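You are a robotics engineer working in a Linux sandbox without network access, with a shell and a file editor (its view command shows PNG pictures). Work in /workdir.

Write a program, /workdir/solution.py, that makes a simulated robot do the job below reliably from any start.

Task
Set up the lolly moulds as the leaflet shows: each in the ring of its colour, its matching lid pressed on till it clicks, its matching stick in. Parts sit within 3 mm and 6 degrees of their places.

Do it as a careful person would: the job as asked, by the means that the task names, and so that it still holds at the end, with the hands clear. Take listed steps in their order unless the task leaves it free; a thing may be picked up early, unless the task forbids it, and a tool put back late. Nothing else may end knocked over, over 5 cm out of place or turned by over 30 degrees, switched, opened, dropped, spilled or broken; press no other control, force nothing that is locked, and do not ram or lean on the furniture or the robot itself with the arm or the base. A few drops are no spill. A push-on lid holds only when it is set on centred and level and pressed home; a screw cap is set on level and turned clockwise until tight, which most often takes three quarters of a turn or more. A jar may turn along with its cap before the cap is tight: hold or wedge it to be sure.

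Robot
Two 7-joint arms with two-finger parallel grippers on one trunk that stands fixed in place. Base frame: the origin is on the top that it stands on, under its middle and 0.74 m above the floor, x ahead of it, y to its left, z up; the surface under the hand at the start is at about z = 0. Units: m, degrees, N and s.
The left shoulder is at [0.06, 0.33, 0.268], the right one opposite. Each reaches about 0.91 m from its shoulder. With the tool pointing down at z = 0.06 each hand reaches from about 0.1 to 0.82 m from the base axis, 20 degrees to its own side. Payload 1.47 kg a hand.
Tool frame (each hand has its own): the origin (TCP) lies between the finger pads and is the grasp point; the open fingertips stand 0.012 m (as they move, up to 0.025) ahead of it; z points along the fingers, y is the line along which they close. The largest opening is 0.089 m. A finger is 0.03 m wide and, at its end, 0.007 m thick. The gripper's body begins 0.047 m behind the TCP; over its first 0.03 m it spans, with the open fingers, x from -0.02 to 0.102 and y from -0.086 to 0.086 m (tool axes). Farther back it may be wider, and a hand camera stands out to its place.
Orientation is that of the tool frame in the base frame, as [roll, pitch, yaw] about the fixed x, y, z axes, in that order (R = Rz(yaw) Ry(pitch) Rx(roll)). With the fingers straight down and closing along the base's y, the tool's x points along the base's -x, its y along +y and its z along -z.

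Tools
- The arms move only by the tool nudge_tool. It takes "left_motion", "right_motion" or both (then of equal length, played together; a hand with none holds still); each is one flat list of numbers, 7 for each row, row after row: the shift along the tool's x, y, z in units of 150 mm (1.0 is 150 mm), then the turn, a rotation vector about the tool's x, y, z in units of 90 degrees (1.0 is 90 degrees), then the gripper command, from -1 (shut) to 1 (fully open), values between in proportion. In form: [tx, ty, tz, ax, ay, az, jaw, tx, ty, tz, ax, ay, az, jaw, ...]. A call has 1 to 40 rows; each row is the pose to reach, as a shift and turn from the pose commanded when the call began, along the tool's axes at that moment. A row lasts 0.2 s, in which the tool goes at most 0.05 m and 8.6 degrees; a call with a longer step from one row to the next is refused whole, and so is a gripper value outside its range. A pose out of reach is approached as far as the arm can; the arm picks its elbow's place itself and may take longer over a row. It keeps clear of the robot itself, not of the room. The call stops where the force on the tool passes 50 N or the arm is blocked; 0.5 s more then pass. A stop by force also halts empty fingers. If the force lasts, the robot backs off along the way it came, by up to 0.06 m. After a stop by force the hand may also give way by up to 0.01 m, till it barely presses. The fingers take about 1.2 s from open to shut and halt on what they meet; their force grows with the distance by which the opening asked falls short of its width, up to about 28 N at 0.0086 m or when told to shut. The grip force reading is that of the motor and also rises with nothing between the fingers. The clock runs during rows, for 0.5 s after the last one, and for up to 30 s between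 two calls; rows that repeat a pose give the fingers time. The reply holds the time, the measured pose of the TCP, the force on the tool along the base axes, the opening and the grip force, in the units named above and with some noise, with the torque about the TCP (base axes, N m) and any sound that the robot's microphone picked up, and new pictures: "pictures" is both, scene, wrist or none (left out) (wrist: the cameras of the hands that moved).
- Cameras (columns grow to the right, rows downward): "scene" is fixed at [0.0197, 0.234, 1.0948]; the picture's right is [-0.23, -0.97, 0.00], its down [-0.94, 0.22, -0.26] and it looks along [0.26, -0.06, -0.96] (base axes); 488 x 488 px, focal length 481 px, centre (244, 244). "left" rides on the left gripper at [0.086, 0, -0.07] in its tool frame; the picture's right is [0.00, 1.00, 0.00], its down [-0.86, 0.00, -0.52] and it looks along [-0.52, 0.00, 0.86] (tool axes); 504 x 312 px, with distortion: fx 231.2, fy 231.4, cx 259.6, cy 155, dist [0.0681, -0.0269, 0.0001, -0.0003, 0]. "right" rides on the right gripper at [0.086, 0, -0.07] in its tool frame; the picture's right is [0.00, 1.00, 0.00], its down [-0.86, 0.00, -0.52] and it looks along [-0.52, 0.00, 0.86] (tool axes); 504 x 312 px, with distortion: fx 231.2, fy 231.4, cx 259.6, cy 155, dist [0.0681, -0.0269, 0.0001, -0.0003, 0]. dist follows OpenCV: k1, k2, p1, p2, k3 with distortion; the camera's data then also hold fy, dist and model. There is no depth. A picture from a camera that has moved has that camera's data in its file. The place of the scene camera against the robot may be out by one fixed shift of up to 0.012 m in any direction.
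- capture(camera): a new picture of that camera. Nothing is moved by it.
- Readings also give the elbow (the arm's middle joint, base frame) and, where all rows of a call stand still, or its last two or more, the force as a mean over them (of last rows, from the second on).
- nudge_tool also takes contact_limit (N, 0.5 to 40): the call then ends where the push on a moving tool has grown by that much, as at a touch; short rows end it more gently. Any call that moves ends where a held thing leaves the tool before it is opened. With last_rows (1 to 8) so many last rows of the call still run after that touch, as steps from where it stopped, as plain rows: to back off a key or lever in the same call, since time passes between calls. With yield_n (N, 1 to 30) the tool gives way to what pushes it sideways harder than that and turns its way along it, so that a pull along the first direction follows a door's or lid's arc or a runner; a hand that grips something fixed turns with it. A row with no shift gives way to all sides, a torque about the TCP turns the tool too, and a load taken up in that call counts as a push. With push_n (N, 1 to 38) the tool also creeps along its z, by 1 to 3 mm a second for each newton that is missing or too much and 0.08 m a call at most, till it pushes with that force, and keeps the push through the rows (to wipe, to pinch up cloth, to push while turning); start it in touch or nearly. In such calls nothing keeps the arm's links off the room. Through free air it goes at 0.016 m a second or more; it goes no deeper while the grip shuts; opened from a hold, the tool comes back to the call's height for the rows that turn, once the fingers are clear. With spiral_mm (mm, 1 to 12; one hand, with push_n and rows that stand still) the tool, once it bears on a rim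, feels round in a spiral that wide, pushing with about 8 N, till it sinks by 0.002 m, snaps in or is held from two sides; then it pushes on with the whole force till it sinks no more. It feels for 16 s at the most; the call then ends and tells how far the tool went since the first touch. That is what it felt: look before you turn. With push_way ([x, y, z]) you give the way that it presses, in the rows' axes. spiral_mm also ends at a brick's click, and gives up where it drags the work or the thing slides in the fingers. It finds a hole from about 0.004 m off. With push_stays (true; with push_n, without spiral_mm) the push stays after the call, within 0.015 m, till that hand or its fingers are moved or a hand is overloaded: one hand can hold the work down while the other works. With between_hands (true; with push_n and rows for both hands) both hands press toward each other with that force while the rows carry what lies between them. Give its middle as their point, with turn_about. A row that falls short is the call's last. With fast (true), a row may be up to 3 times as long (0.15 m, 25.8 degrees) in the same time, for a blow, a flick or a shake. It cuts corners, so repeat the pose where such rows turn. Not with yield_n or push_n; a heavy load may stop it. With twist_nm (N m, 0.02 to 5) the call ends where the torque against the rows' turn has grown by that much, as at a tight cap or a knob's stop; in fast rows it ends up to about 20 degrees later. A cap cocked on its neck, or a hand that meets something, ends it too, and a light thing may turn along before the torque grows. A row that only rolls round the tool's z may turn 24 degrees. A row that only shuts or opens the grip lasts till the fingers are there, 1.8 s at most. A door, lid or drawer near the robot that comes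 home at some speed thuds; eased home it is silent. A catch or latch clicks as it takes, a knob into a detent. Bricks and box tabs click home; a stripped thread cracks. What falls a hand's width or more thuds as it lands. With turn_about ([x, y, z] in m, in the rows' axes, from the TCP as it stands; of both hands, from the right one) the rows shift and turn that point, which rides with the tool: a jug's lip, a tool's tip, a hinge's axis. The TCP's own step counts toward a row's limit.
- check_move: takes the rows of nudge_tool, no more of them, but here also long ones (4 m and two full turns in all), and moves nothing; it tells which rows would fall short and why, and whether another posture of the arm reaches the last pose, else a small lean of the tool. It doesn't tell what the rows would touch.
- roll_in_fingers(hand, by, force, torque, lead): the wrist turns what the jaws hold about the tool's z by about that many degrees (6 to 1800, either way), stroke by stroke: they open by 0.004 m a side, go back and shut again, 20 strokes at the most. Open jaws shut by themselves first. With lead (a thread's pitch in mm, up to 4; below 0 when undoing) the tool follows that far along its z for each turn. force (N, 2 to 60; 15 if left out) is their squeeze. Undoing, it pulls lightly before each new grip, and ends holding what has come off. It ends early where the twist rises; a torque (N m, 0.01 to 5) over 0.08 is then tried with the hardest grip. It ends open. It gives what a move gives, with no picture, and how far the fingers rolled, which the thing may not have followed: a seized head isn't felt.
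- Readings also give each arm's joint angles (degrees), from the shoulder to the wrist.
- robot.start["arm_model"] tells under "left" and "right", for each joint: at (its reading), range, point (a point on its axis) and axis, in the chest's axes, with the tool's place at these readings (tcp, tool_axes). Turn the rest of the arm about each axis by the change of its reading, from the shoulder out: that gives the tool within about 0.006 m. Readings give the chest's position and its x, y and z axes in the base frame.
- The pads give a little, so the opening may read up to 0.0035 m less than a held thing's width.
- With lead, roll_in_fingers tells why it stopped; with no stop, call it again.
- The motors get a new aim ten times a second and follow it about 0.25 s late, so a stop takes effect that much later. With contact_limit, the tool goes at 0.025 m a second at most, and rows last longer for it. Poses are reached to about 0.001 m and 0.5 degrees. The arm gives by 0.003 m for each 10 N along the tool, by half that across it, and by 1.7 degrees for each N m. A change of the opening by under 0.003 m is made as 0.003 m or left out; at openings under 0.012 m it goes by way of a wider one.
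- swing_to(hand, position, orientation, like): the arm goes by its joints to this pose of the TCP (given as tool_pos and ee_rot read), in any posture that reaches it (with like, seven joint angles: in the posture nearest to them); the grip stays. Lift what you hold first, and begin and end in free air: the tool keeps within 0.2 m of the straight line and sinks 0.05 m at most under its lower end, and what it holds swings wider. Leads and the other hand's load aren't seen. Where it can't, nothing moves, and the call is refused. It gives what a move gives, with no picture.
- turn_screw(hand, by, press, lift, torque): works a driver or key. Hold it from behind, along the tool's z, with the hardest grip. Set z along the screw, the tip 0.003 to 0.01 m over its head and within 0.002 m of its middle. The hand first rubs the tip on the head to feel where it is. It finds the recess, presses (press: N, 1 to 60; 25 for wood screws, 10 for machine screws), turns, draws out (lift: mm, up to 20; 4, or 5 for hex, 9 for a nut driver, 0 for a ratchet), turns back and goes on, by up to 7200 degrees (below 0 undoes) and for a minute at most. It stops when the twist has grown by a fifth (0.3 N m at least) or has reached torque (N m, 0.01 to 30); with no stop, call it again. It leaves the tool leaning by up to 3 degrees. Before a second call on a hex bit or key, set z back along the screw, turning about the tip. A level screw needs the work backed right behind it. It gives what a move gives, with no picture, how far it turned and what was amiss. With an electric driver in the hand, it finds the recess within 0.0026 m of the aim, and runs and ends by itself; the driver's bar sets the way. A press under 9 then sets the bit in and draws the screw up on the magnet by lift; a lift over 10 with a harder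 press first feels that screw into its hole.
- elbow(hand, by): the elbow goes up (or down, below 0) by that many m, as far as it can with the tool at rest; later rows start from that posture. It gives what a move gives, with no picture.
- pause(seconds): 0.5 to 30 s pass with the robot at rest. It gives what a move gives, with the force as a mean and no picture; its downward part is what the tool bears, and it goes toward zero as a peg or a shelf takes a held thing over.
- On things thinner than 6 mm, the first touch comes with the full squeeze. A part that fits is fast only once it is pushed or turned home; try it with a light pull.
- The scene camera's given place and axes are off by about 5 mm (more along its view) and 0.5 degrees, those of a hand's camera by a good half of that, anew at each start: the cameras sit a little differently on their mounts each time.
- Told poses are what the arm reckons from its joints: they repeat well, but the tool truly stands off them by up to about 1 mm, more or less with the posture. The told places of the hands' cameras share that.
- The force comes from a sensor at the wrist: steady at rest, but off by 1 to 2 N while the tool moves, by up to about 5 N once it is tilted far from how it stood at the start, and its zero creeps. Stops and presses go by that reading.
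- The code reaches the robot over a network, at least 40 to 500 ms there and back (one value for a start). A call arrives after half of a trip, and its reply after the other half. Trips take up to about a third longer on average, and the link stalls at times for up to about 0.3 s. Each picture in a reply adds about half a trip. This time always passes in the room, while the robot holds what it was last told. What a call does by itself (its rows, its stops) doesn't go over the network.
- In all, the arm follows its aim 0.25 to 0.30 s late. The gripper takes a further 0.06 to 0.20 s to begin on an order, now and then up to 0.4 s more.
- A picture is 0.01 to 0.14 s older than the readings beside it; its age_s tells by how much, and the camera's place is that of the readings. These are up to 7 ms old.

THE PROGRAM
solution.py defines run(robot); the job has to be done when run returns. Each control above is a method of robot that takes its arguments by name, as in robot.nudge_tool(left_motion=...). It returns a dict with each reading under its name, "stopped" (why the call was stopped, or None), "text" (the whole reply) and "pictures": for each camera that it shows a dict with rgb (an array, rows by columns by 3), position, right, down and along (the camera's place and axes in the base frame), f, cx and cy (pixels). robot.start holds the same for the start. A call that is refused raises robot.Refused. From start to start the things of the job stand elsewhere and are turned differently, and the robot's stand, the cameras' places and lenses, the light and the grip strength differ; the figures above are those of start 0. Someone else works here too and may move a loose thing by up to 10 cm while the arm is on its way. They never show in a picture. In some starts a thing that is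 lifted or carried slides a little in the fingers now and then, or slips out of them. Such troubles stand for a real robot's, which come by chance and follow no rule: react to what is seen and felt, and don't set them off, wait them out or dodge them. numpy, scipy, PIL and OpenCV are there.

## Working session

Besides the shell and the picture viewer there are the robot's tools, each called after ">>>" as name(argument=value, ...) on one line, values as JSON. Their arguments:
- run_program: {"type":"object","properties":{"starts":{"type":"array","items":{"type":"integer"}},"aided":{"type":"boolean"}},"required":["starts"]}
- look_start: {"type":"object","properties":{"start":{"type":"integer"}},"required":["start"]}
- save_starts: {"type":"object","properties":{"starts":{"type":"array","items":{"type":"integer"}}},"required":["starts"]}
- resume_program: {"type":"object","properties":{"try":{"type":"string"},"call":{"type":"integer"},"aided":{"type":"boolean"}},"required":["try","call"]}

Start 0 reads:
time: 0.0
left_tool_pos: [0.2917, 0.6565, 0.2684]
left_ee_rot: [-180.0, 0.0, -180.0]
left_ft_force: [0.0, 0.0, 0.0]
left_moment: [0.0, 0.0, 0.0]
left_gripper_width: 0.0888
left_finger_force: 0.0
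left_joint angles: [-34.9, -15.4, -17.8, 125.4, -5.0, 69.4, 129.6]
left_elbow: [0.0269, 0.326, 0.564]
right_tool_pos: [0.3886, -0.0459, 0.2906]
right_ee_rot: [-179.8, 0.2, -179.7]
right_ft_force: [0.0, 0.0, 0.0]
right_moment: [0.0, 0.0, 0.0]
right_gripper_width: 0.0888
right_finger_force: 0.0
right_joint angles: [35.8, -8.6, 4.8, 115.9, 0.5, 72.7, -139.9]
right_elbow: [0.064, -0.3219, 0.5659]
chest position: [-0.0002, -0.0, 0.268]
chest axes: [[1.0, -0.0002, 0.0], [0.0002, 1.0, 0.0], [0.0, 0.0, 1.0]]
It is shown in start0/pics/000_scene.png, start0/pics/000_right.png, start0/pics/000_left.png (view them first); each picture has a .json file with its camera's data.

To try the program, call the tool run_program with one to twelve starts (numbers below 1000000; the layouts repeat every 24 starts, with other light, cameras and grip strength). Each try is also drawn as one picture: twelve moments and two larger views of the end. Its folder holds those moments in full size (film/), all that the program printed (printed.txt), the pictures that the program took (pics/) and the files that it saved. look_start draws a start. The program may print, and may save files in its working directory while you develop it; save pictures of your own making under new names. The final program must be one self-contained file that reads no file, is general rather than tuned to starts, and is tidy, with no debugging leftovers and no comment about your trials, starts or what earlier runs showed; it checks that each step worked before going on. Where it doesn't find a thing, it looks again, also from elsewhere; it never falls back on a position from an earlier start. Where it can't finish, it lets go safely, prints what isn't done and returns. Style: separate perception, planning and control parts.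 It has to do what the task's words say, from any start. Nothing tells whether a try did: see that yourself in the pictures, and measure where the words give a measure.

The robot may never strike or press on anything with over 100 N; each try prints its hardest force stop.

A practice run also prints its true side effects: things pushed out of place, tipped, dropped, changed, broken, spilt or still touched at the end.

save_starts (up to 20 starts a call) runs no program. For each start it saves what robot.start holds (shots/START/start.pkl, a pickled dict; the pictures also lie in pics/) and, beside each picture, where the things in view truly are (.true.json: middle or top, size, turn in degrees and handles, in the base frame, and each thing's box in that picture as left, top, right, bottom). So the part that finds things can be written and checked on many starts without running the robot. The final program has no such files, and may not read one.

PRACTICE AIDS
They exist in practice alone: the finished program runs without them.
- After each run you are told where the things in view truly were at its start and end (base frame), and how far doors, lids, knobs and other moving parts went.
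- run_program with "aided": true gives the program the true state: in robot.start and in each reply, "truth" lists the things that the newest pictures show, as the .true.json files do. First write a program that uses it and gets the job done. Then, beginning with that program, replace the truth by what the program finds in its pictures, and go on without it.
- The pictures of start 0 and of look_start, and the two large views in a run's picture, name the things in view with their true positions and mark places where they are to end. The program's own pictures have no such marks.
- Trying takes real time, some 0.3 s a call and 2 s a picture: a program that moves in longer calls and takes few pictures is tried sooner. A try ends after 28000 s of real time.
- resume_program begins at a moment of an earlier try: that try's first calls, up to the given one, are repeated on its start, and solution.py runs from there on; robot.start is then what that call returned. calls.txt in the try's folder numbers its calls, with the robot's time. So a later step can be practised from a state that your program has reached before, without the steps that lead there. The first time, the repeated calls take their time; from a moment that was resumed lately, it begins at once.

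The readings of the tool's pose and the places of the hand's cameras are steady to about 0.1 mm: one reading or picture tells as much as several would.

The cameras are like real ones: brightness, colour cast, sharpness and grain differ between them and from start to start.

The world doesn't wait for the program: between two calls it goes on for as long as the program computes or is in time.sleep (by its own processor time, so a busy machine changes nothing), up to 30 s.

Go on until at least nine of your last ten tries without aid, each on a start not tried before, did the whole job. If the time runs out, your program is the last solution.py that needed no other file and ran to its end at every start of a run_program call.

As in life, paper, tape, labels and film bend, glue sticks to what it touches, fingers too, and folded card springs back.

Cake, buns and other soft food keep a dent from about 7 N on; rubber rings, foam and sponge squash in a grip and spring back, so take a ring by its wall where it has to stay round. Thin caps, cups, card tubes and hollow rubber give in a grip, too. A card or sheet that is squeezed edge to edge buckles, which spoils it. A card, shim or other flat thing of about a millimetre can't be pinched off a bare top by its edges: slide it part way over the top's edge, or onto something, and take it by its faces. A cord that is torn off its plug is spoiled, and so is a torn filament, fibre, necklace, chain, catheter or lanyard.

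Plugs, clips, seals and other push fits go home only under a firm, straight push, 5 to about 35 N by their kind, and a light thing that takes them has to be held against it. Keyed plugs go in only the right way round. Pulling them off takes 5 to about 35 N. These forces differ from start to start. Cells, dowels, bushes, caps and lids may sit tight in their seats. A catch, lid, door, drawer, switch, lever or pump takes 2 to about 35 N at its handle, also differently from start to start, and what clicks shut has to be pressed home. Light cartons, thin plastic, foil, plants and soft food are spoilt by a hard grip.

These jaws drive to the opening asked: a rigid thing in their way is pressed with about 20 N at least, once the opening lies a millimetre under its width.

```bash
cd /workdir; ls -laR . | head -50; cat start0/pics/*.json; nproc; python3 -c "import cv2, scipy, numpy; print(cv2.__version__, scipy.__version__, numpy.__version__)"
```

```text
.:
total 16
drwxr-xr-x  4 agent agent 4096 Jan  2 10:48 .
drwxr-xr-x 22 root  root  4096 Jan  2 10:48 ..
drwxr-xr-x  2 agent agent 4096 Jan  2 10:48 pics
drwxr-xr-x  3 agent agent 4096 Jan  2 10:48 start0

./pics:
total 8
drwxr-xr-x 2 agent agent 4096 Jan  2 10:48 .
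drwxr-xr-x 4 agent agent 4096 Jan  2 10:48 ..

./start0:
total 12
drwxr-xr-x 3 agent agent 4096 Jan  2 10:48 .
drwxr-xr-x 4 agent agent 4096 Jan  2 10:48 ..
drwxr-xr-x 2 agent agent 4096 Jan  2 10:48 pics

./start0/pics:
total 824
drwxr-xr-x 2 agent agent   4096 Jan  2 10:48 .
drwxr-xr-x 3 agent agent   4096 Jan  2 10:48 ..
-rw-r--r-- 1 agent agent    272 Jan  1  1970 000_left.json
-rw-r--r-- 1 agent agent 174293 Jan  1  1970 000_left.png
-rw-r--r-- 1 agent agent    274 Jan  1  1970 000_right.json
-rw-r--r-- 1 agent agent 252355 Jan  1  1970 000_right.png
-rw-r--r-- 1 agent agent    197 Jan  1  1970 000_scene.json
-rw-r--r-- 1 agent agent 393104 Jan  1  1970 000_scene.png
{"position": [0.2068, 0.6561, 0.3391], "right": [-0.0004, 1.0, -0.0003], "down": [0.8561, 0.0004, 0.5168], "along": [0.5168, 0.0, -0.8561], "f": 231.2, "cx": 259.6, "cy": 155.0, "fy": 231.4, "dist": [0.0681, -0.0269, 0.0001, -0.0003, 0], "model": "radial", "age_s": 0.044}{"position": [0.3018, -0.0446, 0.36], "right": [-0.0058, 1.0, -0.0026], "down": [0.8544, 0.0064, 0.5196], "along": [0.5196, 0.0008, -0.8544], "f": 231.2, "cx": 259.6, "cy": 155.0, "fy": 231.4, "dist": [0.0681, -0.0269, 0.0001, -0.0003, 0], "model": "radial", "age_s": 0.031}{"position": [0.0197, 0.234, 1.0948], "right": [-0.2306, -0.9731, 0.0], "down": [-0.9384, 0.2223, -0.2645], "along": [0.2574, -0.061, -0.9644], "f": 480.7, "cx": 244.0, "cy": 244.0, "age_s": 0.071}2
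4.12.0 1.16.1 2.3.5
```

View /workdir/start0/pics/000_scene.png

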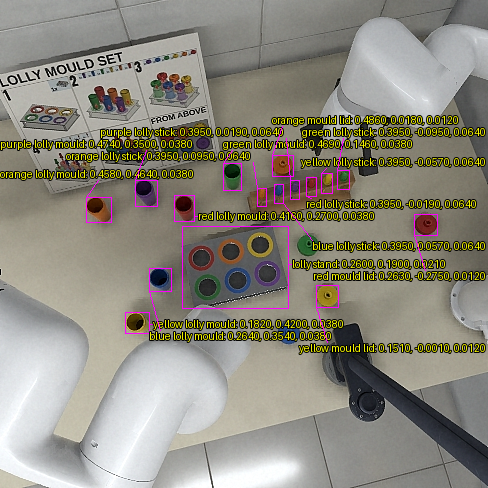

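View /workdir/start0/pics/000_right.png

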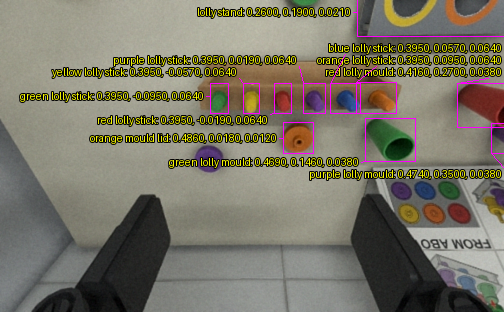

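View /workdir/start0/pics/000_left.png

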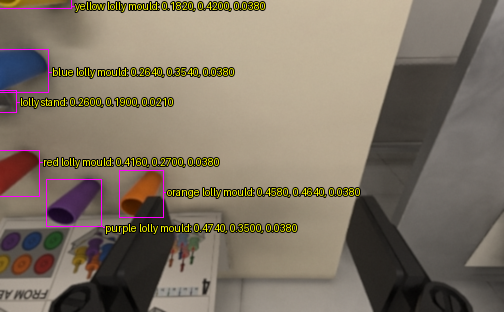

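>>> save_starts(starts=[0,1,2,3,4,5,6,7,8,9,10,11])

```text
shots/0: start.pkl, pics/000_scene.true.json, pics/000_right.true.json, pics/000_left.true.json
shots/1: start.pkl, pics/000_scene.true.json, pics/000_right.true.json, pics/000_left.true.json
shots/2: start.pkl, pics/000_scene.true.json, pics/000_right.true.json, pics/000_left.true.json
shots/3: start.pkl, pics/000_scene.true.json, pics/000_right.true.json, pics/000_left.true.json
shots/4: start.pkl, pics/000_scene.true.json, pics/000_right.true.json, pics/000_left.true.json
shots/5: start.pkl, pics/000_scene.true.json, pics/000_right.true.json, pics/000_left.true.json
shots/6: start.pkl, pics/000_scene.true.json, pics/000_right.true.json, pics/000_left.true.json
shots/7: start.pkl, pics/000_scene.true.json, pics/000_right.true.json, pics/000_left.true.json
shots/8: start.pkl, pics/000_scene.true.json, pics/000_right.true.json, pics/000_left.true.json
shots/9: start.pkl, pics/000_scene.true.json, pics/000_right.true.json, pics/000_left.true.json
shots/10: start.pkl, pics/000_scene.true.json, pics/000_right.true.json, pics/000_left.true.json
shots/11: start.pkl, pics/000_scene.true.json, pics/000_right.true.json, pics/000_left.true.json
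```

>>> save_starts(starts=[12,13,14,15,16,17,18,19,20,21,22,23])

```text
shots/12: start.pkl, pics/000_scene.true.json, pics/000_right.true.json, pics/000_left.true.json
shots/13: start.pkl, pics/000_scene.true.json, pics/000_right.true.json, pics/000_left.true.json
shots/14: start.pkl, pics/000_scene.true.json, pics/000_right.true.json, pics/000_left.true.json
shots/15: start.pkl, pics/000_scene.true.json, pics/000_right.true.json, pics/000_left.true.json
shots/16: start.pkl, pics/000_scene.true.json, pics/000_right.true.json, pics/000_left.true.json
shots/17: start.pkl, pics/000_scene.true.json, pics/000_right.true.json, pics/000_left.true.json
shots/18: start.pkl, pics/000_scene.true.json, pics/000_right.true.json, pics/000_left.true.json
shots/19: start.pkl, pics/000_scene.true.json, pics/000_right.true.json, pics/000_left.true.json
shots/20: start.pkl, pics/000_scene.true.json, pics/000_right.true.json, pics/000_left.true.json
shots/21: start.pkl, pics/000_scene.true.json, pics/000_right.true.json, pics/000_left.true.json
shots/22: start.pkl, pics/000_scene.true.json, pics/000_right.true.json, pics/000_left.true.json
shots/23: start.pkl, pics/000_scene.true.json, pics/000_right.true.json, pics/000_left.true.json
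```

```bash
cd /workdir; ls -R shots/0; cat shots/0/pics/000_scene.true.json; python3 -c "
import pickle
d=pickle.load(open('shots/0/start.pkl','rb'))
for k,v in d.items():
    if k!='pictures': print(k, v)
for k,v in d['pictures'].items(): print(k,{a:(b if a!='rgb' else b.shape) for a,b in v.items()})
"
```

```text
shots/0:
pics
start.pkl

shots/0/pics:
000_left.json
000_left.png
000_left.true.json
000_right.json
000_right.png
000_right.true.json
000_scene.json
000_scene.png
000_scene.true.json
{"time_s": 0.0, "things": [{"name": "lolly stand", "centre": [0.26, 0.19, 0.021], "size": [0.212, 0.144, 0.041], "yaw": -90.0, "tilt": 0, "foot_top_z": [0.0, 0.041], "box": [182, 226, 288, 308]}, {"name": "red lolly mould", "centre": [0.416, 0.27, 0.038], "size": [0.042, 0.042, 0.075], "yaw": 172.0, "tilt": 0, "foot_top_z": [0.0, 0.075], "box": [174, 195, 194, 221]}, {"name": "red lolly stick", "centre": [0.395, -0.019, 0.064], "size": [0.02, 0.02, 0.099], "yaw": -90.0, "tilt": 0, "foot_top_z": [0.014, 0.113], "box": [306, 177, 316, 196]}, {"name": "orange lolly mould", "centre": [0.458, 0.464, 0.038], "size": [0.042, 0.042, 0.075], "yaw": 90.0, "tilt": 0, "foot_top_z": [0.0, 0.075], "box": [86, 197, 111, 222]}, {"name": "orange lolly stick", "centre": [0.395, 0.095, 0.064], "size": [0.02, 0.02, 0.099], "yaw": -90.0, "tilt": 0, "foot_top_z": [0.014, 0.113], "box": [257, 188, 266, 206]}, {"name": "yellow lolly mould", "centre": [0.182, 0.42, 0.038], "size": [0.042, 0.042, 0.075], "yaw": 169.0, "tilt": 0, "foot_top_z": [0.0, 0.075], "box": [125, 312, 149, 333]}, {"name": "yellow lolly stick", "centre": [0.395, -0.057, 0.064], "size": [0.02, 0.02, 0.099], "yaw": -90.0, "tilt": 0, "foot_top_z": [0.014, 0.113], "box": [321, 173, 332, 193]}, {"name": "green lolly mould", "centre": [0.469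, 0.146, 0.038], "size": [0.042, 0.042, 0.075], "yaw": 57.0, "tilt": 0, "foot_top_z": [0.0, 0.075], "box": [223, 163, 241, 190]}, {"name": "green lolly stick", "centre": [0.395, -0.095, 0.064], "size": [0.02, 0.02, 0.099], "yaw": -90.0, "tilt": 0, "foot_top_z": [0.014, 0.113], "box": [337, 170, 349, 189]}, {"name": "blue lolly mould", "centre": [0.264, 0.354, 0.038], "size": [0.042, 0.042, 0.075], "yaw": 23.0, "tilt": 0, "foot_top_z": [0.0, 0.075], "box": [149, 268, 171, 291]}, {"name": "blue lolly stick", "centre": [0.395, 0.057, 0.064], "size": [0.02, 0.02, 0.099], "yaw": -90.0, "tilt": 0, "foot_top_z": [0.014, 0.113], "box": [274, 184, 283, 203]}, {"name": "purple lolly mould", "centre": [0.474, 0.35, 0.038], "size": [0.042, 0.042, 0.075], "yaw": 179.0, "tilt": 0, "foot_top_z": [0.0, 0.075], "box": [135, 180, 157, 206]}, {"name": "purple lolly stick", "centre": [0.395, 0.019, 0.064], "size": [0.02, 0.02, 0.099], "yaw": -90.0, "tilt": 0, "foot_top_z": [0.014, 0.113], "box": [290, 180, 299, 199]}, {"name": "red mould lid", "centre": [0.263, -0.275, 0.012], "size": [0.05, 0.048, 0.024], "yaw": 49.0, "tilt": 0, "foot_top_z": [0.0, 0.024], "box": [414, 214, 437, 235]}, {"name": "orange mould lid", "centre": [0.486, 0.018, 0.012], "size": [0.05, 0.048, 0.024], "yaw": 37.0, "tilt": 0, "foot_top_z": [0.0, 0.024], "box": [272, 155, 293, 176]}, {"name": "yellow mould lid", "centre": [0.151, -0.001, 0.012], "size": [0.05, 0.048, 0.024], "yaw": 118.0, "tilt": 0, "foot_top_z": [0.0, 0.024], "box": [316, 285, 338, 307]}]}stopped None
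text time: 0.0
left_tool_pos: [0.2917, 0.6565, 0.2684]
left_ee_rot: [-180.0, 0.0, -180.0]
left_ft_force: [0.0, 0.0, 0.0]
left_moment: [0.0, 0.0, 0.0]
left_gripper_width: 0.0888
left_finger_force: 0.0
left_joint angles: [-34.9, -15.4, -17.8, 125.4, -5.0, 69.4, 129.6]
left_elbow: [0.0269, 0.326, 0.564]
right_tool_pos: [0.3886, -0.0459, 0.2906]
right_ee_rot: [-179.8, 0.2, -179.7]
right_ft_force: [0.0, 0.0, 0.0]
right_moment: [0.0, 0.0, 0.0]
right_gripper_width: 0.0888
right_finger_force: 0.0
right_joint angles: [35.8, -8.6, 4.8, 115.9, 0.5, 72.7, -139.9]
right_elbow: [0.064, -0.3219, 0.5659]
chest position: [-0.0002, -0.0, 0.268]
chest axes: [[1.0, -0.0002, 0.0], [0.0002, 1.0, 0.0], [0.0, 0.0, 1.0]]
time 0.0
left_tool_pos [0.2917, 0.6565, 0.2684]
left_ee_rot [-180.0, 0.0, -180.0]
left_ft_force [0.0, 0.0, 0.0]
left_moment [0.0, 0.0, 0.0]
left_gripper_width 0.0888
left_finger_force 0.0
left_joint angles [-34.9, -15.4, -17.8, 125.4, -5.0, 69.4, 129.6]
left_elbow [0.0269, 0.326, 0.564]
right_tool_pos [0.3886, -0.0459, 0.2906]
right_ee_rot [-179.8, 0.2, -179.7]
right_ft_force [0.0, 0.0, 0.0]
right_moment [0.0, 0.0, 0.0]
right_gripper_width 0.0888
right_finger_force 0.0
right_joint angles [35.8, -8.6, 4.8, 115.9, 0.5, 72.7, -139.9]
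right_elbow [0.064, -0.3219, 0.5659]
chest position [-0.0002, -0.0, 0.268]
chest axes [[1.0, -0.0002, 0.0], [0.0002, 1.0, 0.0], [0.0, 0.0, 1.0]]
arm_model {'left': {'at': [-34.89, -15.41, -17.8, 125.41, -4.98, 69.4, 129.65], 'range': [[-175.0, 175.0], [-116.0, 118.0], [-175.0, 175.0], [-3.0, 181.0], [-175.0, 175.0], [-95.0, 178.0], [-175.0, 175.0]], 'point': [[0.06, 0.33, 0.0], [0.06, 0.33, 0.0], [-0.0039, 0.2855, 0.2825], [0.0265, 0.3262, 0.2958], [0.2433, 0.5982, 0.2474], [0.2433, 0.5982, 0.2474], [0.2918, 0.6566, 0.1503]], 'axis': [[0.0, 0.0, -1.0], [-0.572, 0.8203, 0.0], [0.2179, 0.152, -0.9641], [-0.7864, 0.6124, -0.0812], [-0.5974, -0.7204, 0.3524], [-0.7698, 0.6383, 0.0], [0.0004, 0.0005, 1.0]], 'slides': [False, False, False, False, False, False, False], 'tcp': [0.2917, 0.6566, 0.0005], 'tool_axes': [[-1.0, 0.0004, 0.0004], [0.0004, 1.0, -0.0005], [-0.0004, -0.0005, -1.0]]}, 'right': {'at': [35.84, -8.55, 4.79, 115.85, 0.5, 72.65, -139.87], 'range': [[-175.0, 175.0], [-116.0, 118.0], [-175.0, 175.0], [-3.0, 181.0], [-175.0, 175.0], [-95.0, 178.0], [-175.0, 175.0]], 'point': [[0.06, -0.33, 0.0], [0.06, -0.33, 0.0], [0.0247, -0.3555, 0.2898], [0.064, -0.3217, 0.2976], [0.3301, -0.0943, 0.2695], [0.3301, -0.0943, 0.2695], [0.3883, -0.0453, 0.1726]], 'axis': [[0.0, 0.0, 1.0], [-0.5855, 0.8107, 0.0], [-0.1206, -0.0871, 0.9889], [-0.6504, 0.7595, -0.0124], [0.7275, 0.6181, -0.2978], [-0.6484, 0.7613, -0.004], [0.0029, -0.0028, -1.0]], 'slides': [False, False, False, False, False, False, False], 'tcp': [0.3887, -0.0457, 0.0228], 'tool_axes': [[-1.0, -0.0051, -0.0029], [-0.0051, 1.0, -0.0028], [0.0029, -0.0028, -1.0]]}}
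scene {'position': array([0.0197, 0.234 , 1.0948]), 'right': array([-0.2306, -0.9731,  0.    ]), 'down': array([-0.9384,  0.2223, -0.2645]), 'along': array([ 0.2574, -0.061 , -0.9644]), 'f': 480.7, 'cx': 244.0, 'cy': 244.0, 'age_s': 0.071, 'rgb': (488, 488, 3)}
right {'position': array([ 0.3018, -0.0446,  0.36  ]), 'right': array([-0.0058,  1.    , -0.0026]), 'down': array([0.8544, 0.0064, 0.5196]), 'along': array([ 5.196e-01,  8.000e-04, -8.544e-01]), 'f': 231.2, 'cx': 259.6, 'cy': 155.0, 'fy': 231.4, 'dist': array([ 0.0681, -0.0269,  0.0001, -0.0003,  0.    ]), 'model': 'radial', 'age_s': 0.031, 'rgb': (312, 504, 3)}
left {'position': array([0.2068, 0.6561, 0.3391]), 'right': array([-4.e-04,  1.e+00, -3.e-04]), 'down': array([8.561e-01, 4.000e-04, 5.168e-01]), 'along': array([ 0.5168,  0.    , -0.8561]), 'f': 231.2, 'cx': 259.6, 'cy': 155.0, 'fy': 231.4, 'dist': array([ 0.0681, -0.0269,  0.0001, -0.0003,  0.    ]), 'model': 'radial', 'age_s': 0.044, 'rgb': (312, 504, 3)}
```

```bash
cd /workdir; mkdir -p dev; cat > dev/mont.py <<'E'
import pickle, numpy as np, cv2
from PIL import Image
def L(s): return pickle.load(open(f'/workdir/shots/{s}/start.pkl','rb'))
if __name__=='__main__':
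  for k in range(4):
    ims=[L(s)['pictures']['scene']['rgb'] for s in range(k*6,k*6+6)]
    m=np.vstack([np.hstack(ims[:3]),np.hstack(ims[3:])])
    Image.fromarray(m).save(f'/workdir/dev/m{k}.png')
  im=L(0)['pictures']['scene']['rgb']
  Image.fromarray(im).resize((1464,1464),Image.LANCZOS).save('/workdir/dev/s0.png')
E
python3 dev/mont.py
```

```text
(no output)
```

View /workdir/dev/s0.png

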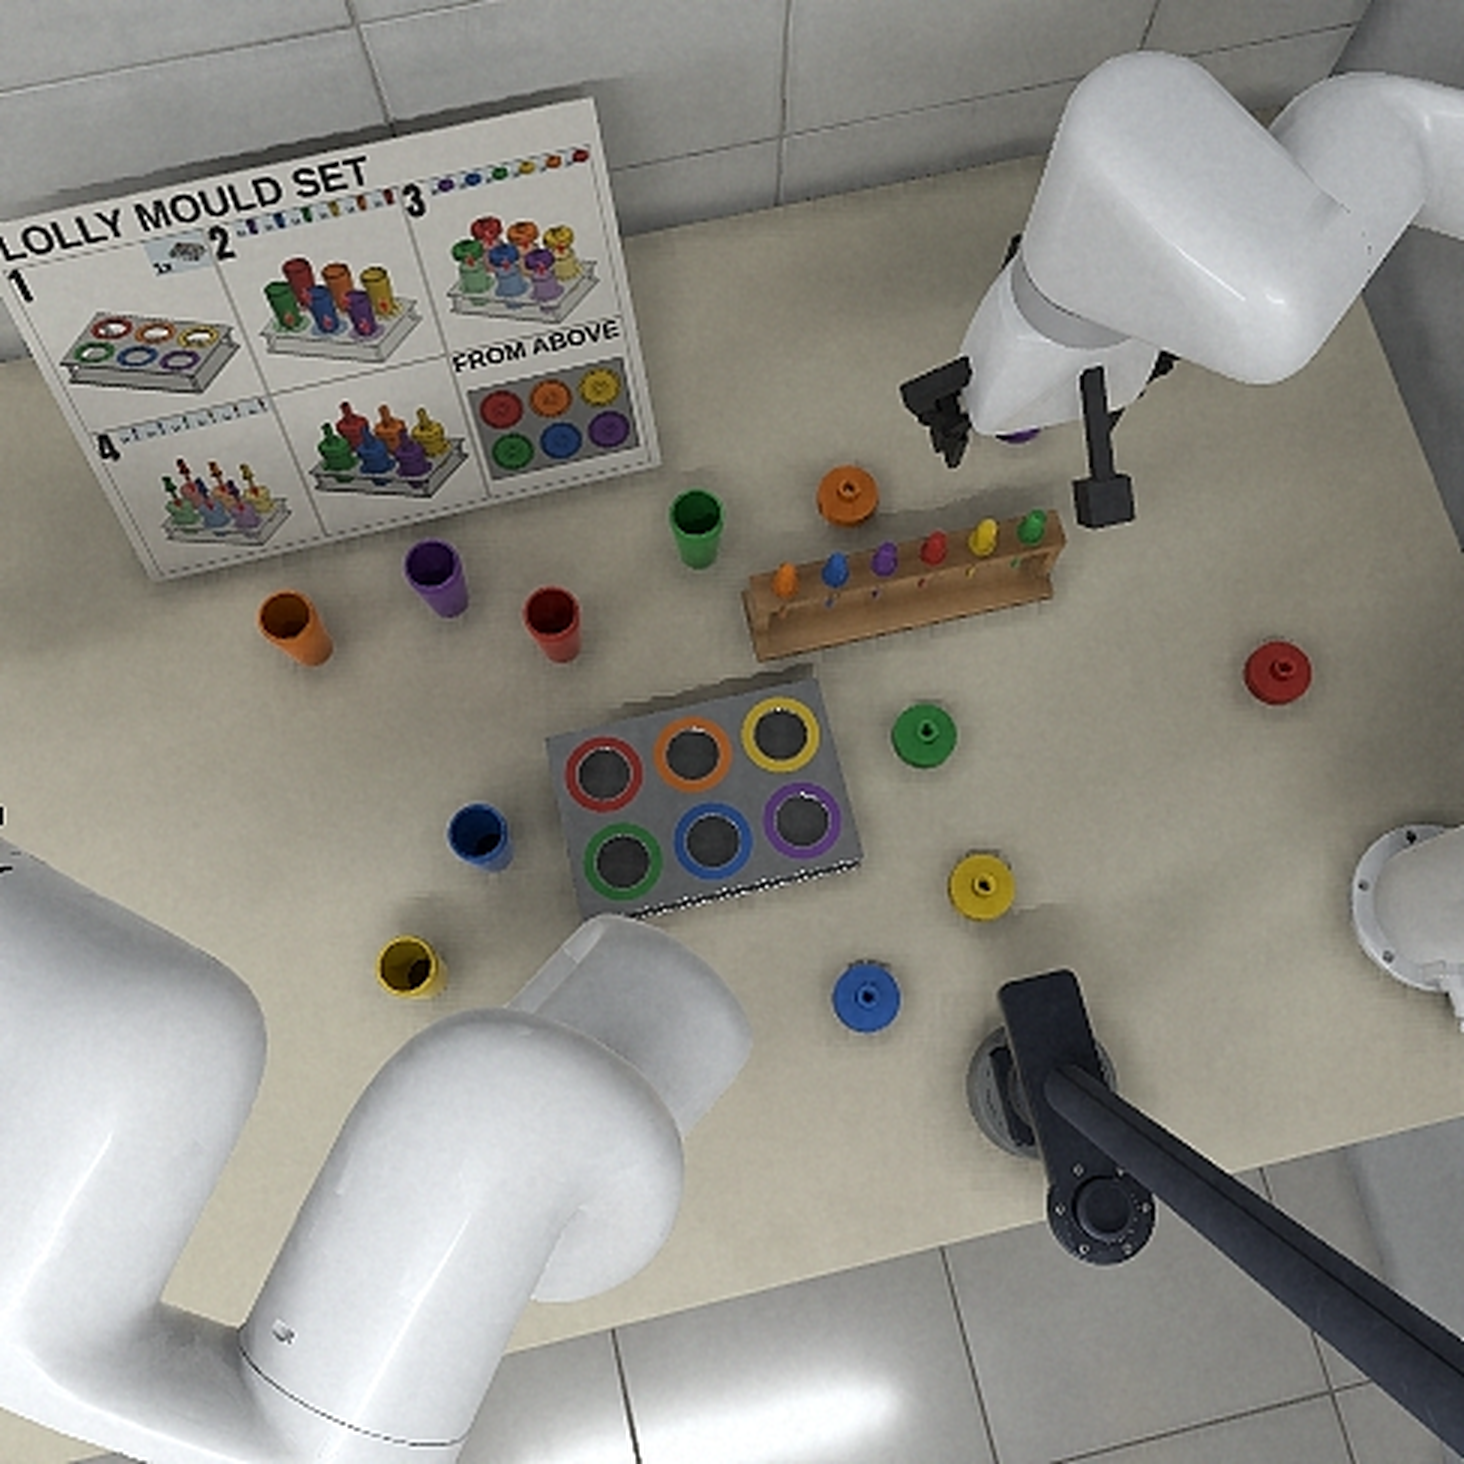

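View /workdir/dev/m0.png

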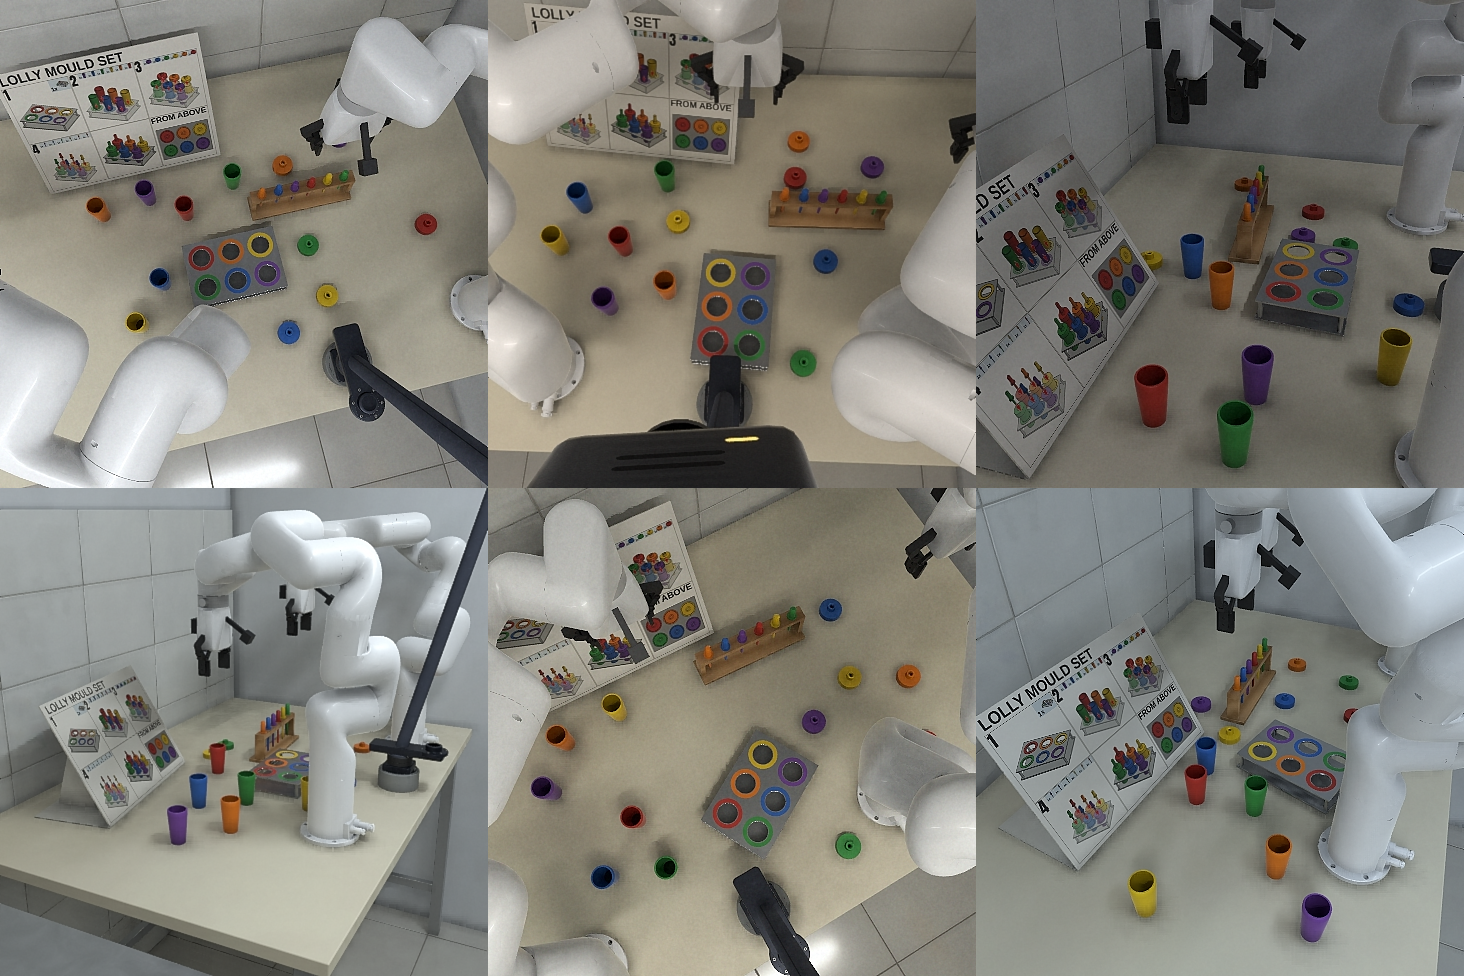

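View /workdir/dev/m1.png

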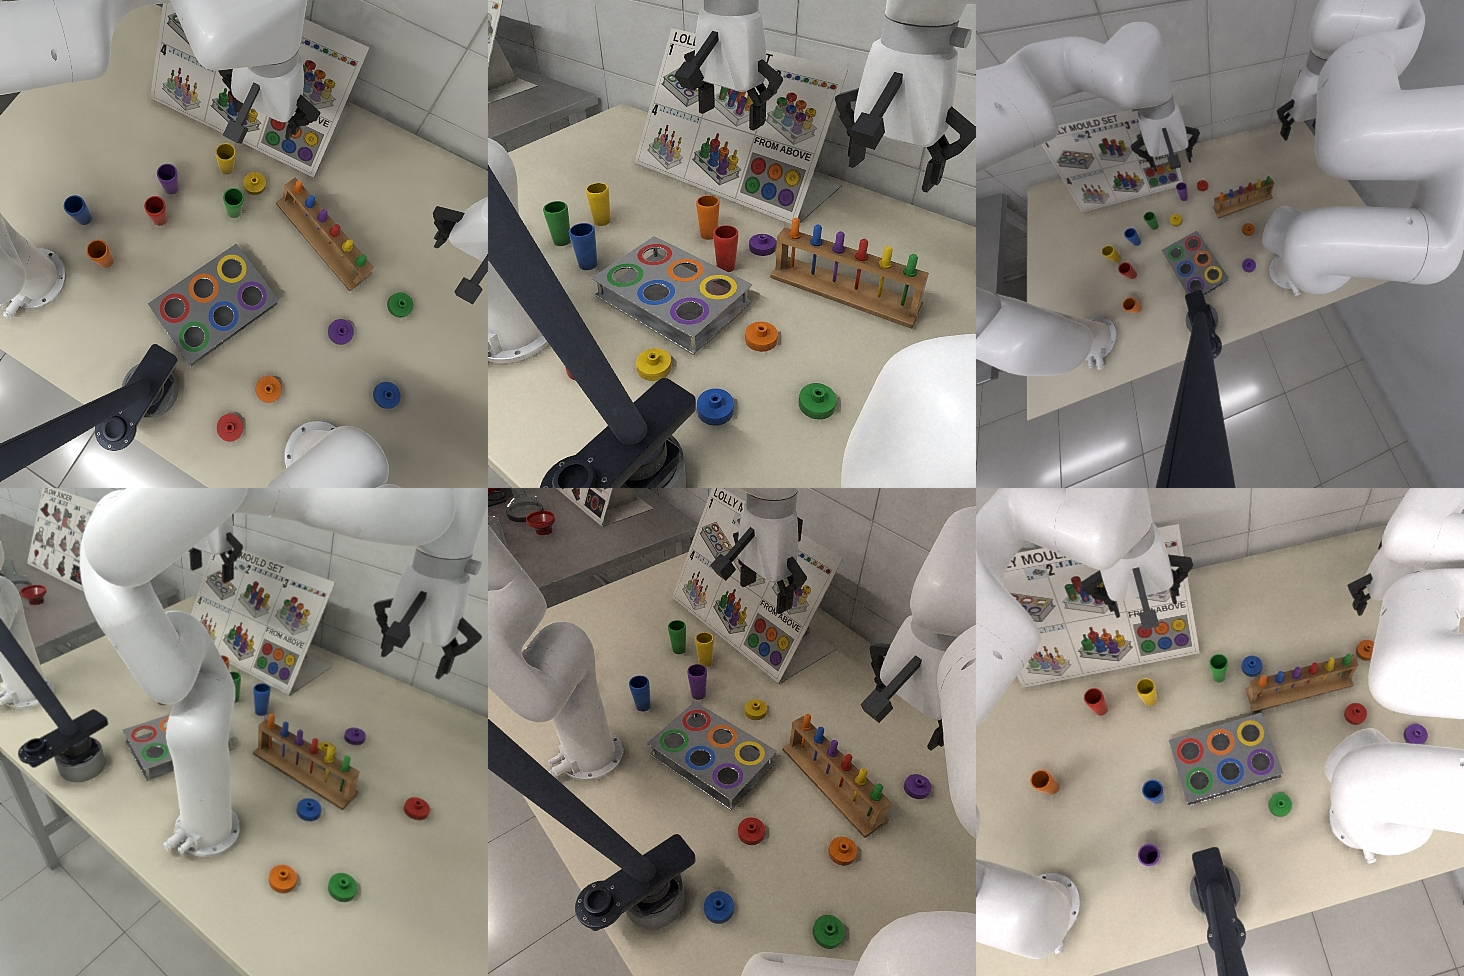

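View /workdir/dev/m2.png

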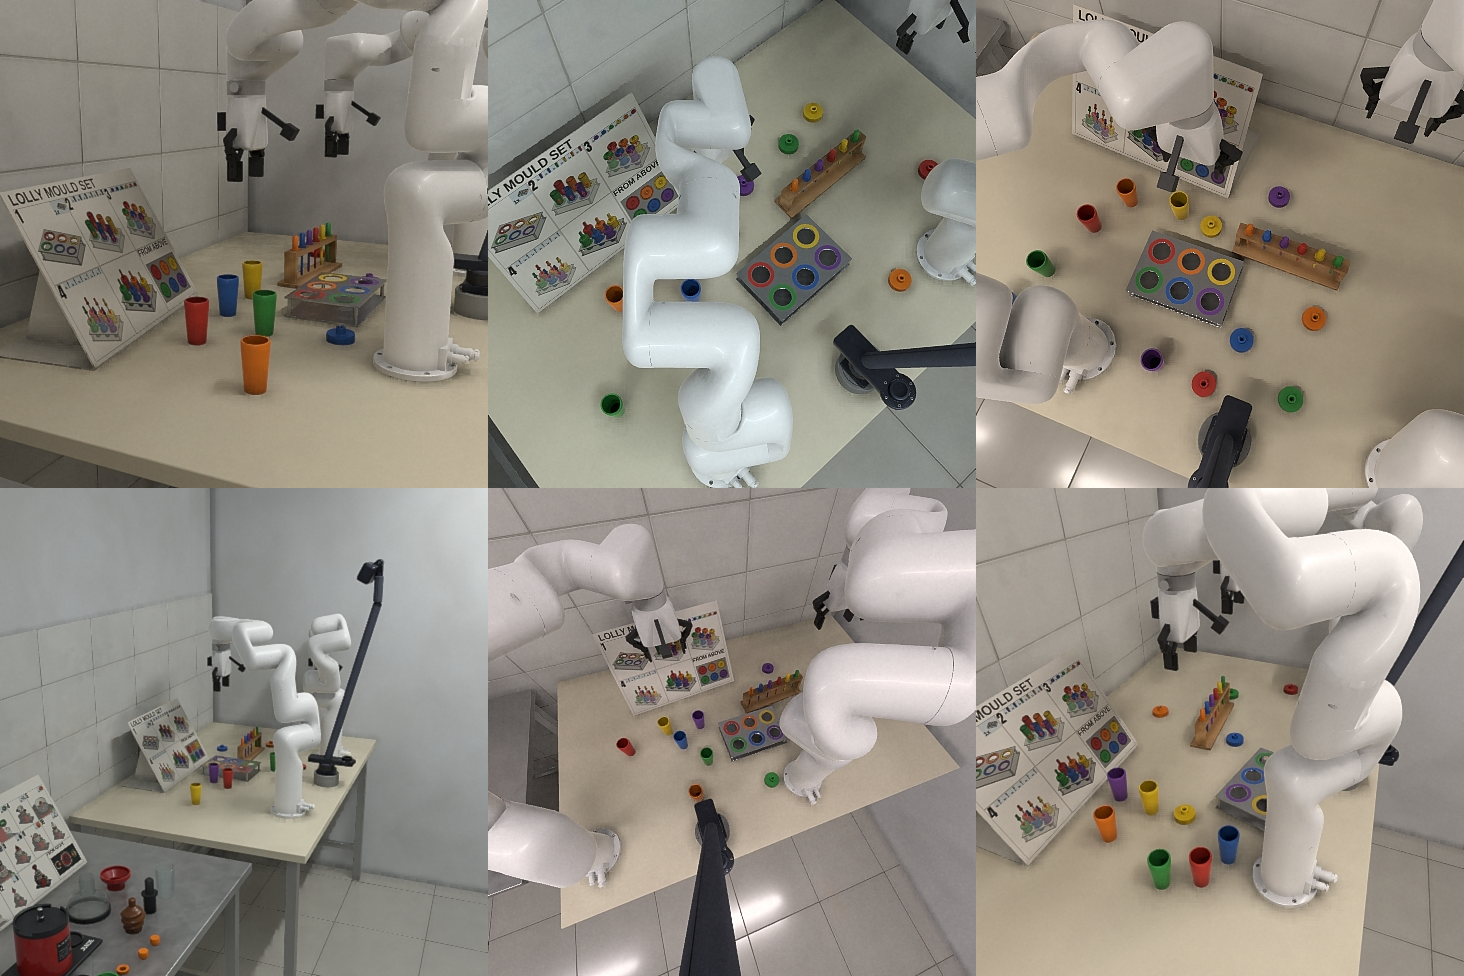

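```bash
cd /workdir; cat > dev/truth.py <<'E'
import json, pickle, numpy as np
def T(s):
    d={}
    for c in ('scene','left','right'):
        for t in json.load(open(f'/workdir/shots/{s}/pics/000_{c}.true.json'))['things']:
            d[t['name']]=t
    return d
if __name__=='__main__':
  names=set()
  for s in range(24):
    d=T(s); names|=set(d)
    st=pickle.load(open(f'/workdir/shots/{s}/start.pkl','rb'))
    f=lambda n: ('%d,%d'%(d[n]['centre'][0]*1000,d[n]['centre'][1]*1000)) if n in d else '-'
    C='red orange yellow green blue purple'.split()
    print(s,'stand',f('lolly stand'),d.get('lolly stand',{}).get('yaw'),'L',st['left_tool_pos'],'R',st['right_tool_pos'], st['chest position'])
    print('   M',*[f(c+' lolly mould') for c in C],'| L',*[f(c+' mould lid') for c in C],'| S',*[f(c+' lolly stick') for c in C])
  print(names)
  import collections
  sz=collections.Counter()
  for s in range(24):
    for n,t in T(s).items(): sz[(n.split(' ',1)[1],tuple(t['size']),tuple(t['foot_top_z']))]+=1
  print(sz)
E
python3 dev/truth.py
```

```text
0 stand 260,190 -90.0 L [0.2917, 0.6565, 0.2684] R [0.3886, -0.0459, 0.2906] [-0.0002, -0.0, 0.268]
   M 416,270 458,464 182,420 469,146 264,354 474,350 | L 263,-275 486,18 151,-1 - - - | S 395,-19 395,95 395,-57 395,-95 395,57 395,19
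1 stand 176,-13 -4.0 L [0.4621, -0.021, 0.3146] R [0.3416, -0.386, 0.3466] [-0.0001, 0.0003, 0.2681]
   M 304,217 215,121 302,349 455,141 399,313 179,233 | L 481,-135 574,-144 368,112 - - - | S 395,-219 395,-105 395,-257 395,-295 395,-143 395,-181
2 stand 258,-3 -94.0 L [0.4621, 0.0266, 0.325] R [0.4474, -0.4587, 0.2553] [-0.0, -0.0002, 0.268]
   M 425,334 399,68 127,183 311,369 471,-11 304,264 | L 280,-309 456,-416 561,-28 - - - | S 394,-213 390,-99 396,-251 397,-289 392,-137 393,-175
3 stand 260,90 -90.0 L [0.4385, 0.1479, 0.2888] R [0.3486, -0.1776, 0.3421] [-0.0001, -0.0, 0.268]
   M 447,125 255,411 146,232 290,267 381,332 328,505 | L 271,-147 159,-209 522,27 - - - | S 387,-125 381,-12 389,-163 391,-201 383,-49 385,-87
4 stand 188,-104 -61.0 L [0.5234, -0.0185, 0.2543] R [0.3383, -0.4927, 0.3576] [0.0, 0.0002, 0.2681]
   M 266,133 480,188 484,65 152,120 195,229 401,256 | L - 249,-509 309,-399 14,-204 - - | S 470,-265 477,-151 468,-303 466,-341 475,-189 473,-227
5 stand 209,167 -15.0 L [0.364, 0.1458, 0.3153] R [0.4297, -0.171, 0.2769] [-0.0001, -0.0, 0.2681]
   M 368,322 175,419 343,564 255,306 384,241 92,501 | L 135,-56 323,-226 380,123 - - - | S 395,-69 395,45 395,-107 395,-145 395,7 395,-31
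6 stand 200,-15 -23.0 L [0.4622, 0.0322, 0.3093] R [0.4331, -0.3517, 0.2747] [0.0, 0.0, 0.2679]
   M 301,185 166,228 476,126 398,59 219,324 374,204 | L 19,-163 116,-190 474,53 - - - | S 434,-151 476,-45 420,-186 406,-221 462,-80 448,-115
7 stand 260,190 -90.0 L [0.42, 0.1937, 0.2691] R [0.3816, -0.0858, 0.2858] [0.0001, -0.0, 0.268]
   M 380,174 436,259 344,450 256,460 238,369 - | L 78,194 276,26 139,115 225,-101 - - | S 450,-39 435,74 455,-77 460,-114 440,36 445,-1
8 stand 182,-30 -167.0 L [0.388, -0.0553, 0.306] R [0.3341, -0.4081, 0.3498] [-0.0, -0.0, 0.2681]
   M 229,187 110,193 309,230 395,71 351,148 486,-73 | L 517,-163 259,-265 391,-15 - - - | S 384,-312 377,-198 387,-350 389,-388 379,-236 382,-274
9 stand 187,-111 -19.0 L [0.3901, -0.0371, 0.3376] R [0.3618, -0.5284, 0.3314] [0.0, 0.0, 0.2681]
   M 275,45 437,-9 421,137 401,-84 410,-172 353,59 | L 375,-610 70,-507 393,-377 - - - | S 306,-397 308,-283 306,-435 305,-473 308,-321 307,-359
10 stand 247,175 -76.0 L [0.4069, 0.2208, 0.3066] R [0.3716, -0.1238, 0.31] [0.0, 0.0, 0.268]
   M - - 405,415 380,490 214,384 330,338 | L 205,-3 307,-131 399,221 189,-216 75,-78 - | S 395,-36 403,78 393,-74 390,-112 400,40 398,2
11 stand 257,-91 -88.0 L [0.4626, -0.0082, 0.3564] R [0.4075, -0.4368, 0.2673] [-0.0001, 0.0001, 0.2679]
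   M 452,150 300,288 444,37 460,-132 219,72 96,107 | L 285,-406 430,-488 - 131,-178 - - | S 382,-323 382,-209 382,-361 382,-399 382,-247 382,-285
12 stand 260,90 -90.0 L [0.4452, 0.1265, 0.2628] R [0.4091, -0.3435, 0.2771] [-0.0001, 0.0, 0.2681]
   M 414,384 244,518 443,99 329,295 436,225 - | L 450,-333 - - - 198,268 250,-109 | S 391,-143 399,-29 388,-181 386,-219 396,-67 393,-105
13 stand 251,-44 -89.0 L [0.4623, -0.0135, 0.2494] R [0.3931, -0.4889, 0.3157] [0.0003, 0.0, 0.268]
   M 452,194 442,293 - 266,433 349,164 - | L 229,-461 82,-209 525,-364 498,-258 412,8 - | S 380,-271 379,-157 380,-309 380,-347 379,-195 379,-233
14 stand 269,191 -89.0 L [0.4093, 0.2158, 0.2739] R [0.5667, -0.0887, 0.3498] [-0.0001, 0.0001, 0.2678]
   M 313,436 401,384 413,263 182,484 89,518 83,181 | L 81,75 287,-93 406,186 - - - | S 395,-19 395,95 395,-57 395,-95 395,57 395,19
15 stand 395,29 -3.0 L [0.4621, -0.0305, 0.3512] R [0.1862, -0.5948, 0.2682] [-0.0, -0.0002, 0.2681]
   M 347,188 - 397,380 237,-65 - 422,151 | L - 354,-377 255,-178 234,-351 544,-241 - | S 395,-219 395,-105 395,-257 395,-295 395,-143 395,-181
16 stand 265,-233 -90.0 L [0.4618, -0.0271, 0.2914] R [0.3804, -0.5003, 0.3329] [0.0, 0.0001, 0.2679]
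   M 347,196 117,13 383,53 221,-52 310,14 368,-65 | L - 420,-636 280,-458 87,-231 - - | S 399,-385 389,-271 403,-422 406,-460 392,-309 396,-347
17 stand 159,124 78.0 L [0.3845, 0.076, 0.2997] R [0.3819, -0.2611, 0.3093] [0.0002, 0.0, 0.2681]
   M 208,393 431,367 384,269 276,424 178,327 473,257 | L 211,-377 555,-98 306,257 - - - | S 381,-119 373,-6 384,-157 386,-195 376,-44 378,-81
18 stand 265,159 -84.0 L [0.3958, 0.2394, 0.3082] R [0.4302, -0.1698, 0.2517] [-0.0001, -0.0, 0.268]
   M 399,328 353,585 407,442 484,172 325,350 199,436 | L 114,-162 282,-12 233,-238 - - - | S 461,-45 453,69 464,-83 467,-120 455,31 458,-7
19 stand 272,-10 -91.0 L [0.3904, -0.0311, 0.3029] R [0.3922, -0.3622, 0.2967] [0.0001, 0.0001, 0.2681]
   M 125,32 341,340 102,150 412,13 300,206 201,215 | L 109,-224 307,-348 132,-437 - - - | S 397,-236 398,-122 396,-274 396,-312 398,-160 397,-198
20 stand 384,156 177.0 L [0.4361, 0.1546, 0.2782] R [0.4166, -0.2017, 0.2505] [0.0, -0.0002, 0.268]
   M 76,186 426,327 449,402 164,365 237,398 334,348 | L 185,-9 254,-293 401,-323 - - - | S 386,-110 389,4 385,-148 384,-186 388,-34 387,-72
21 stand 202,92 17.0 L [0.3852, 0.0708, 0.315] R [0.4053, -0.2245, 0.2602] [0.0, -0.0, 0.2679]
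   M 300,396 121,516 366,248 220,285 276,-65 376,352 | L 538,32 244,-341 451,-287 - - - | S 396,-135 400,-21 395,-173 394,-211 399,-59 398,-97
22 stand 260,140 -90.0 L [0.4515, 0.2527, 0.2569] R [0.3735, -0.1175, 0.3358] [0.0001, -0.0001, 0.2681]
   M 367,295 203,505 207,430 124,226 382,182 275,341 | L 57,-98 293,-327 250,-77 - - - | S 381,-47 380,67 381,-85 381,-123 380,29 380,-9
23 stand 310,-129 178.0 L [0.4625, -0.0123, 0.3492] R [0.1863, -0.7105, 0.3025] [0.0001, 0.0001, 0.2681]
   M 271,90 29,140 344,21 93,-80 124,34 282,278 | L 81,-440 187,-434 405,-344 - - - | S 320,-381 323,-267 320,-419 319,-457 322,-305 321,-343
{'orange lolly stick', 'purple lolly mould', 'red lolly mould', 'yellow mould lid', 'yellow lolly stick', 'orange lolly mould', 'red lolly stick', 'blue lolly mould', 'blue mould lid', 'blue lolly stick', 'purple lolly stick', 'lolly leaflet', 'lolly stand', 'green lolly mould', 'stick holder', 'red mould lid', 'yellow lolly mould', 'green lolly stick', 'purple mould lid', 'green mould lid', 'orange mould lid'}
Counter({('lolly stick', (0.02, 0.02, 0.099), (0.014, 0.113)): 144, ('lolly mould', (0.042, 0.042, 0.075), (0.0, 0.075)): 136, ('mould lid', (0.05, 0.048, 0.024), (0.0, 0.024)): 78, ('stand', (0.212, 0.144, 0.041), (0.0, 0.041)): 24, ('holder', (0.244, 0.06, 0.08), (0.0, 0.08)): 1, ('leaflet', (0.42, 0.193, 0.265), (0.0, 0.265)): 1})
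```

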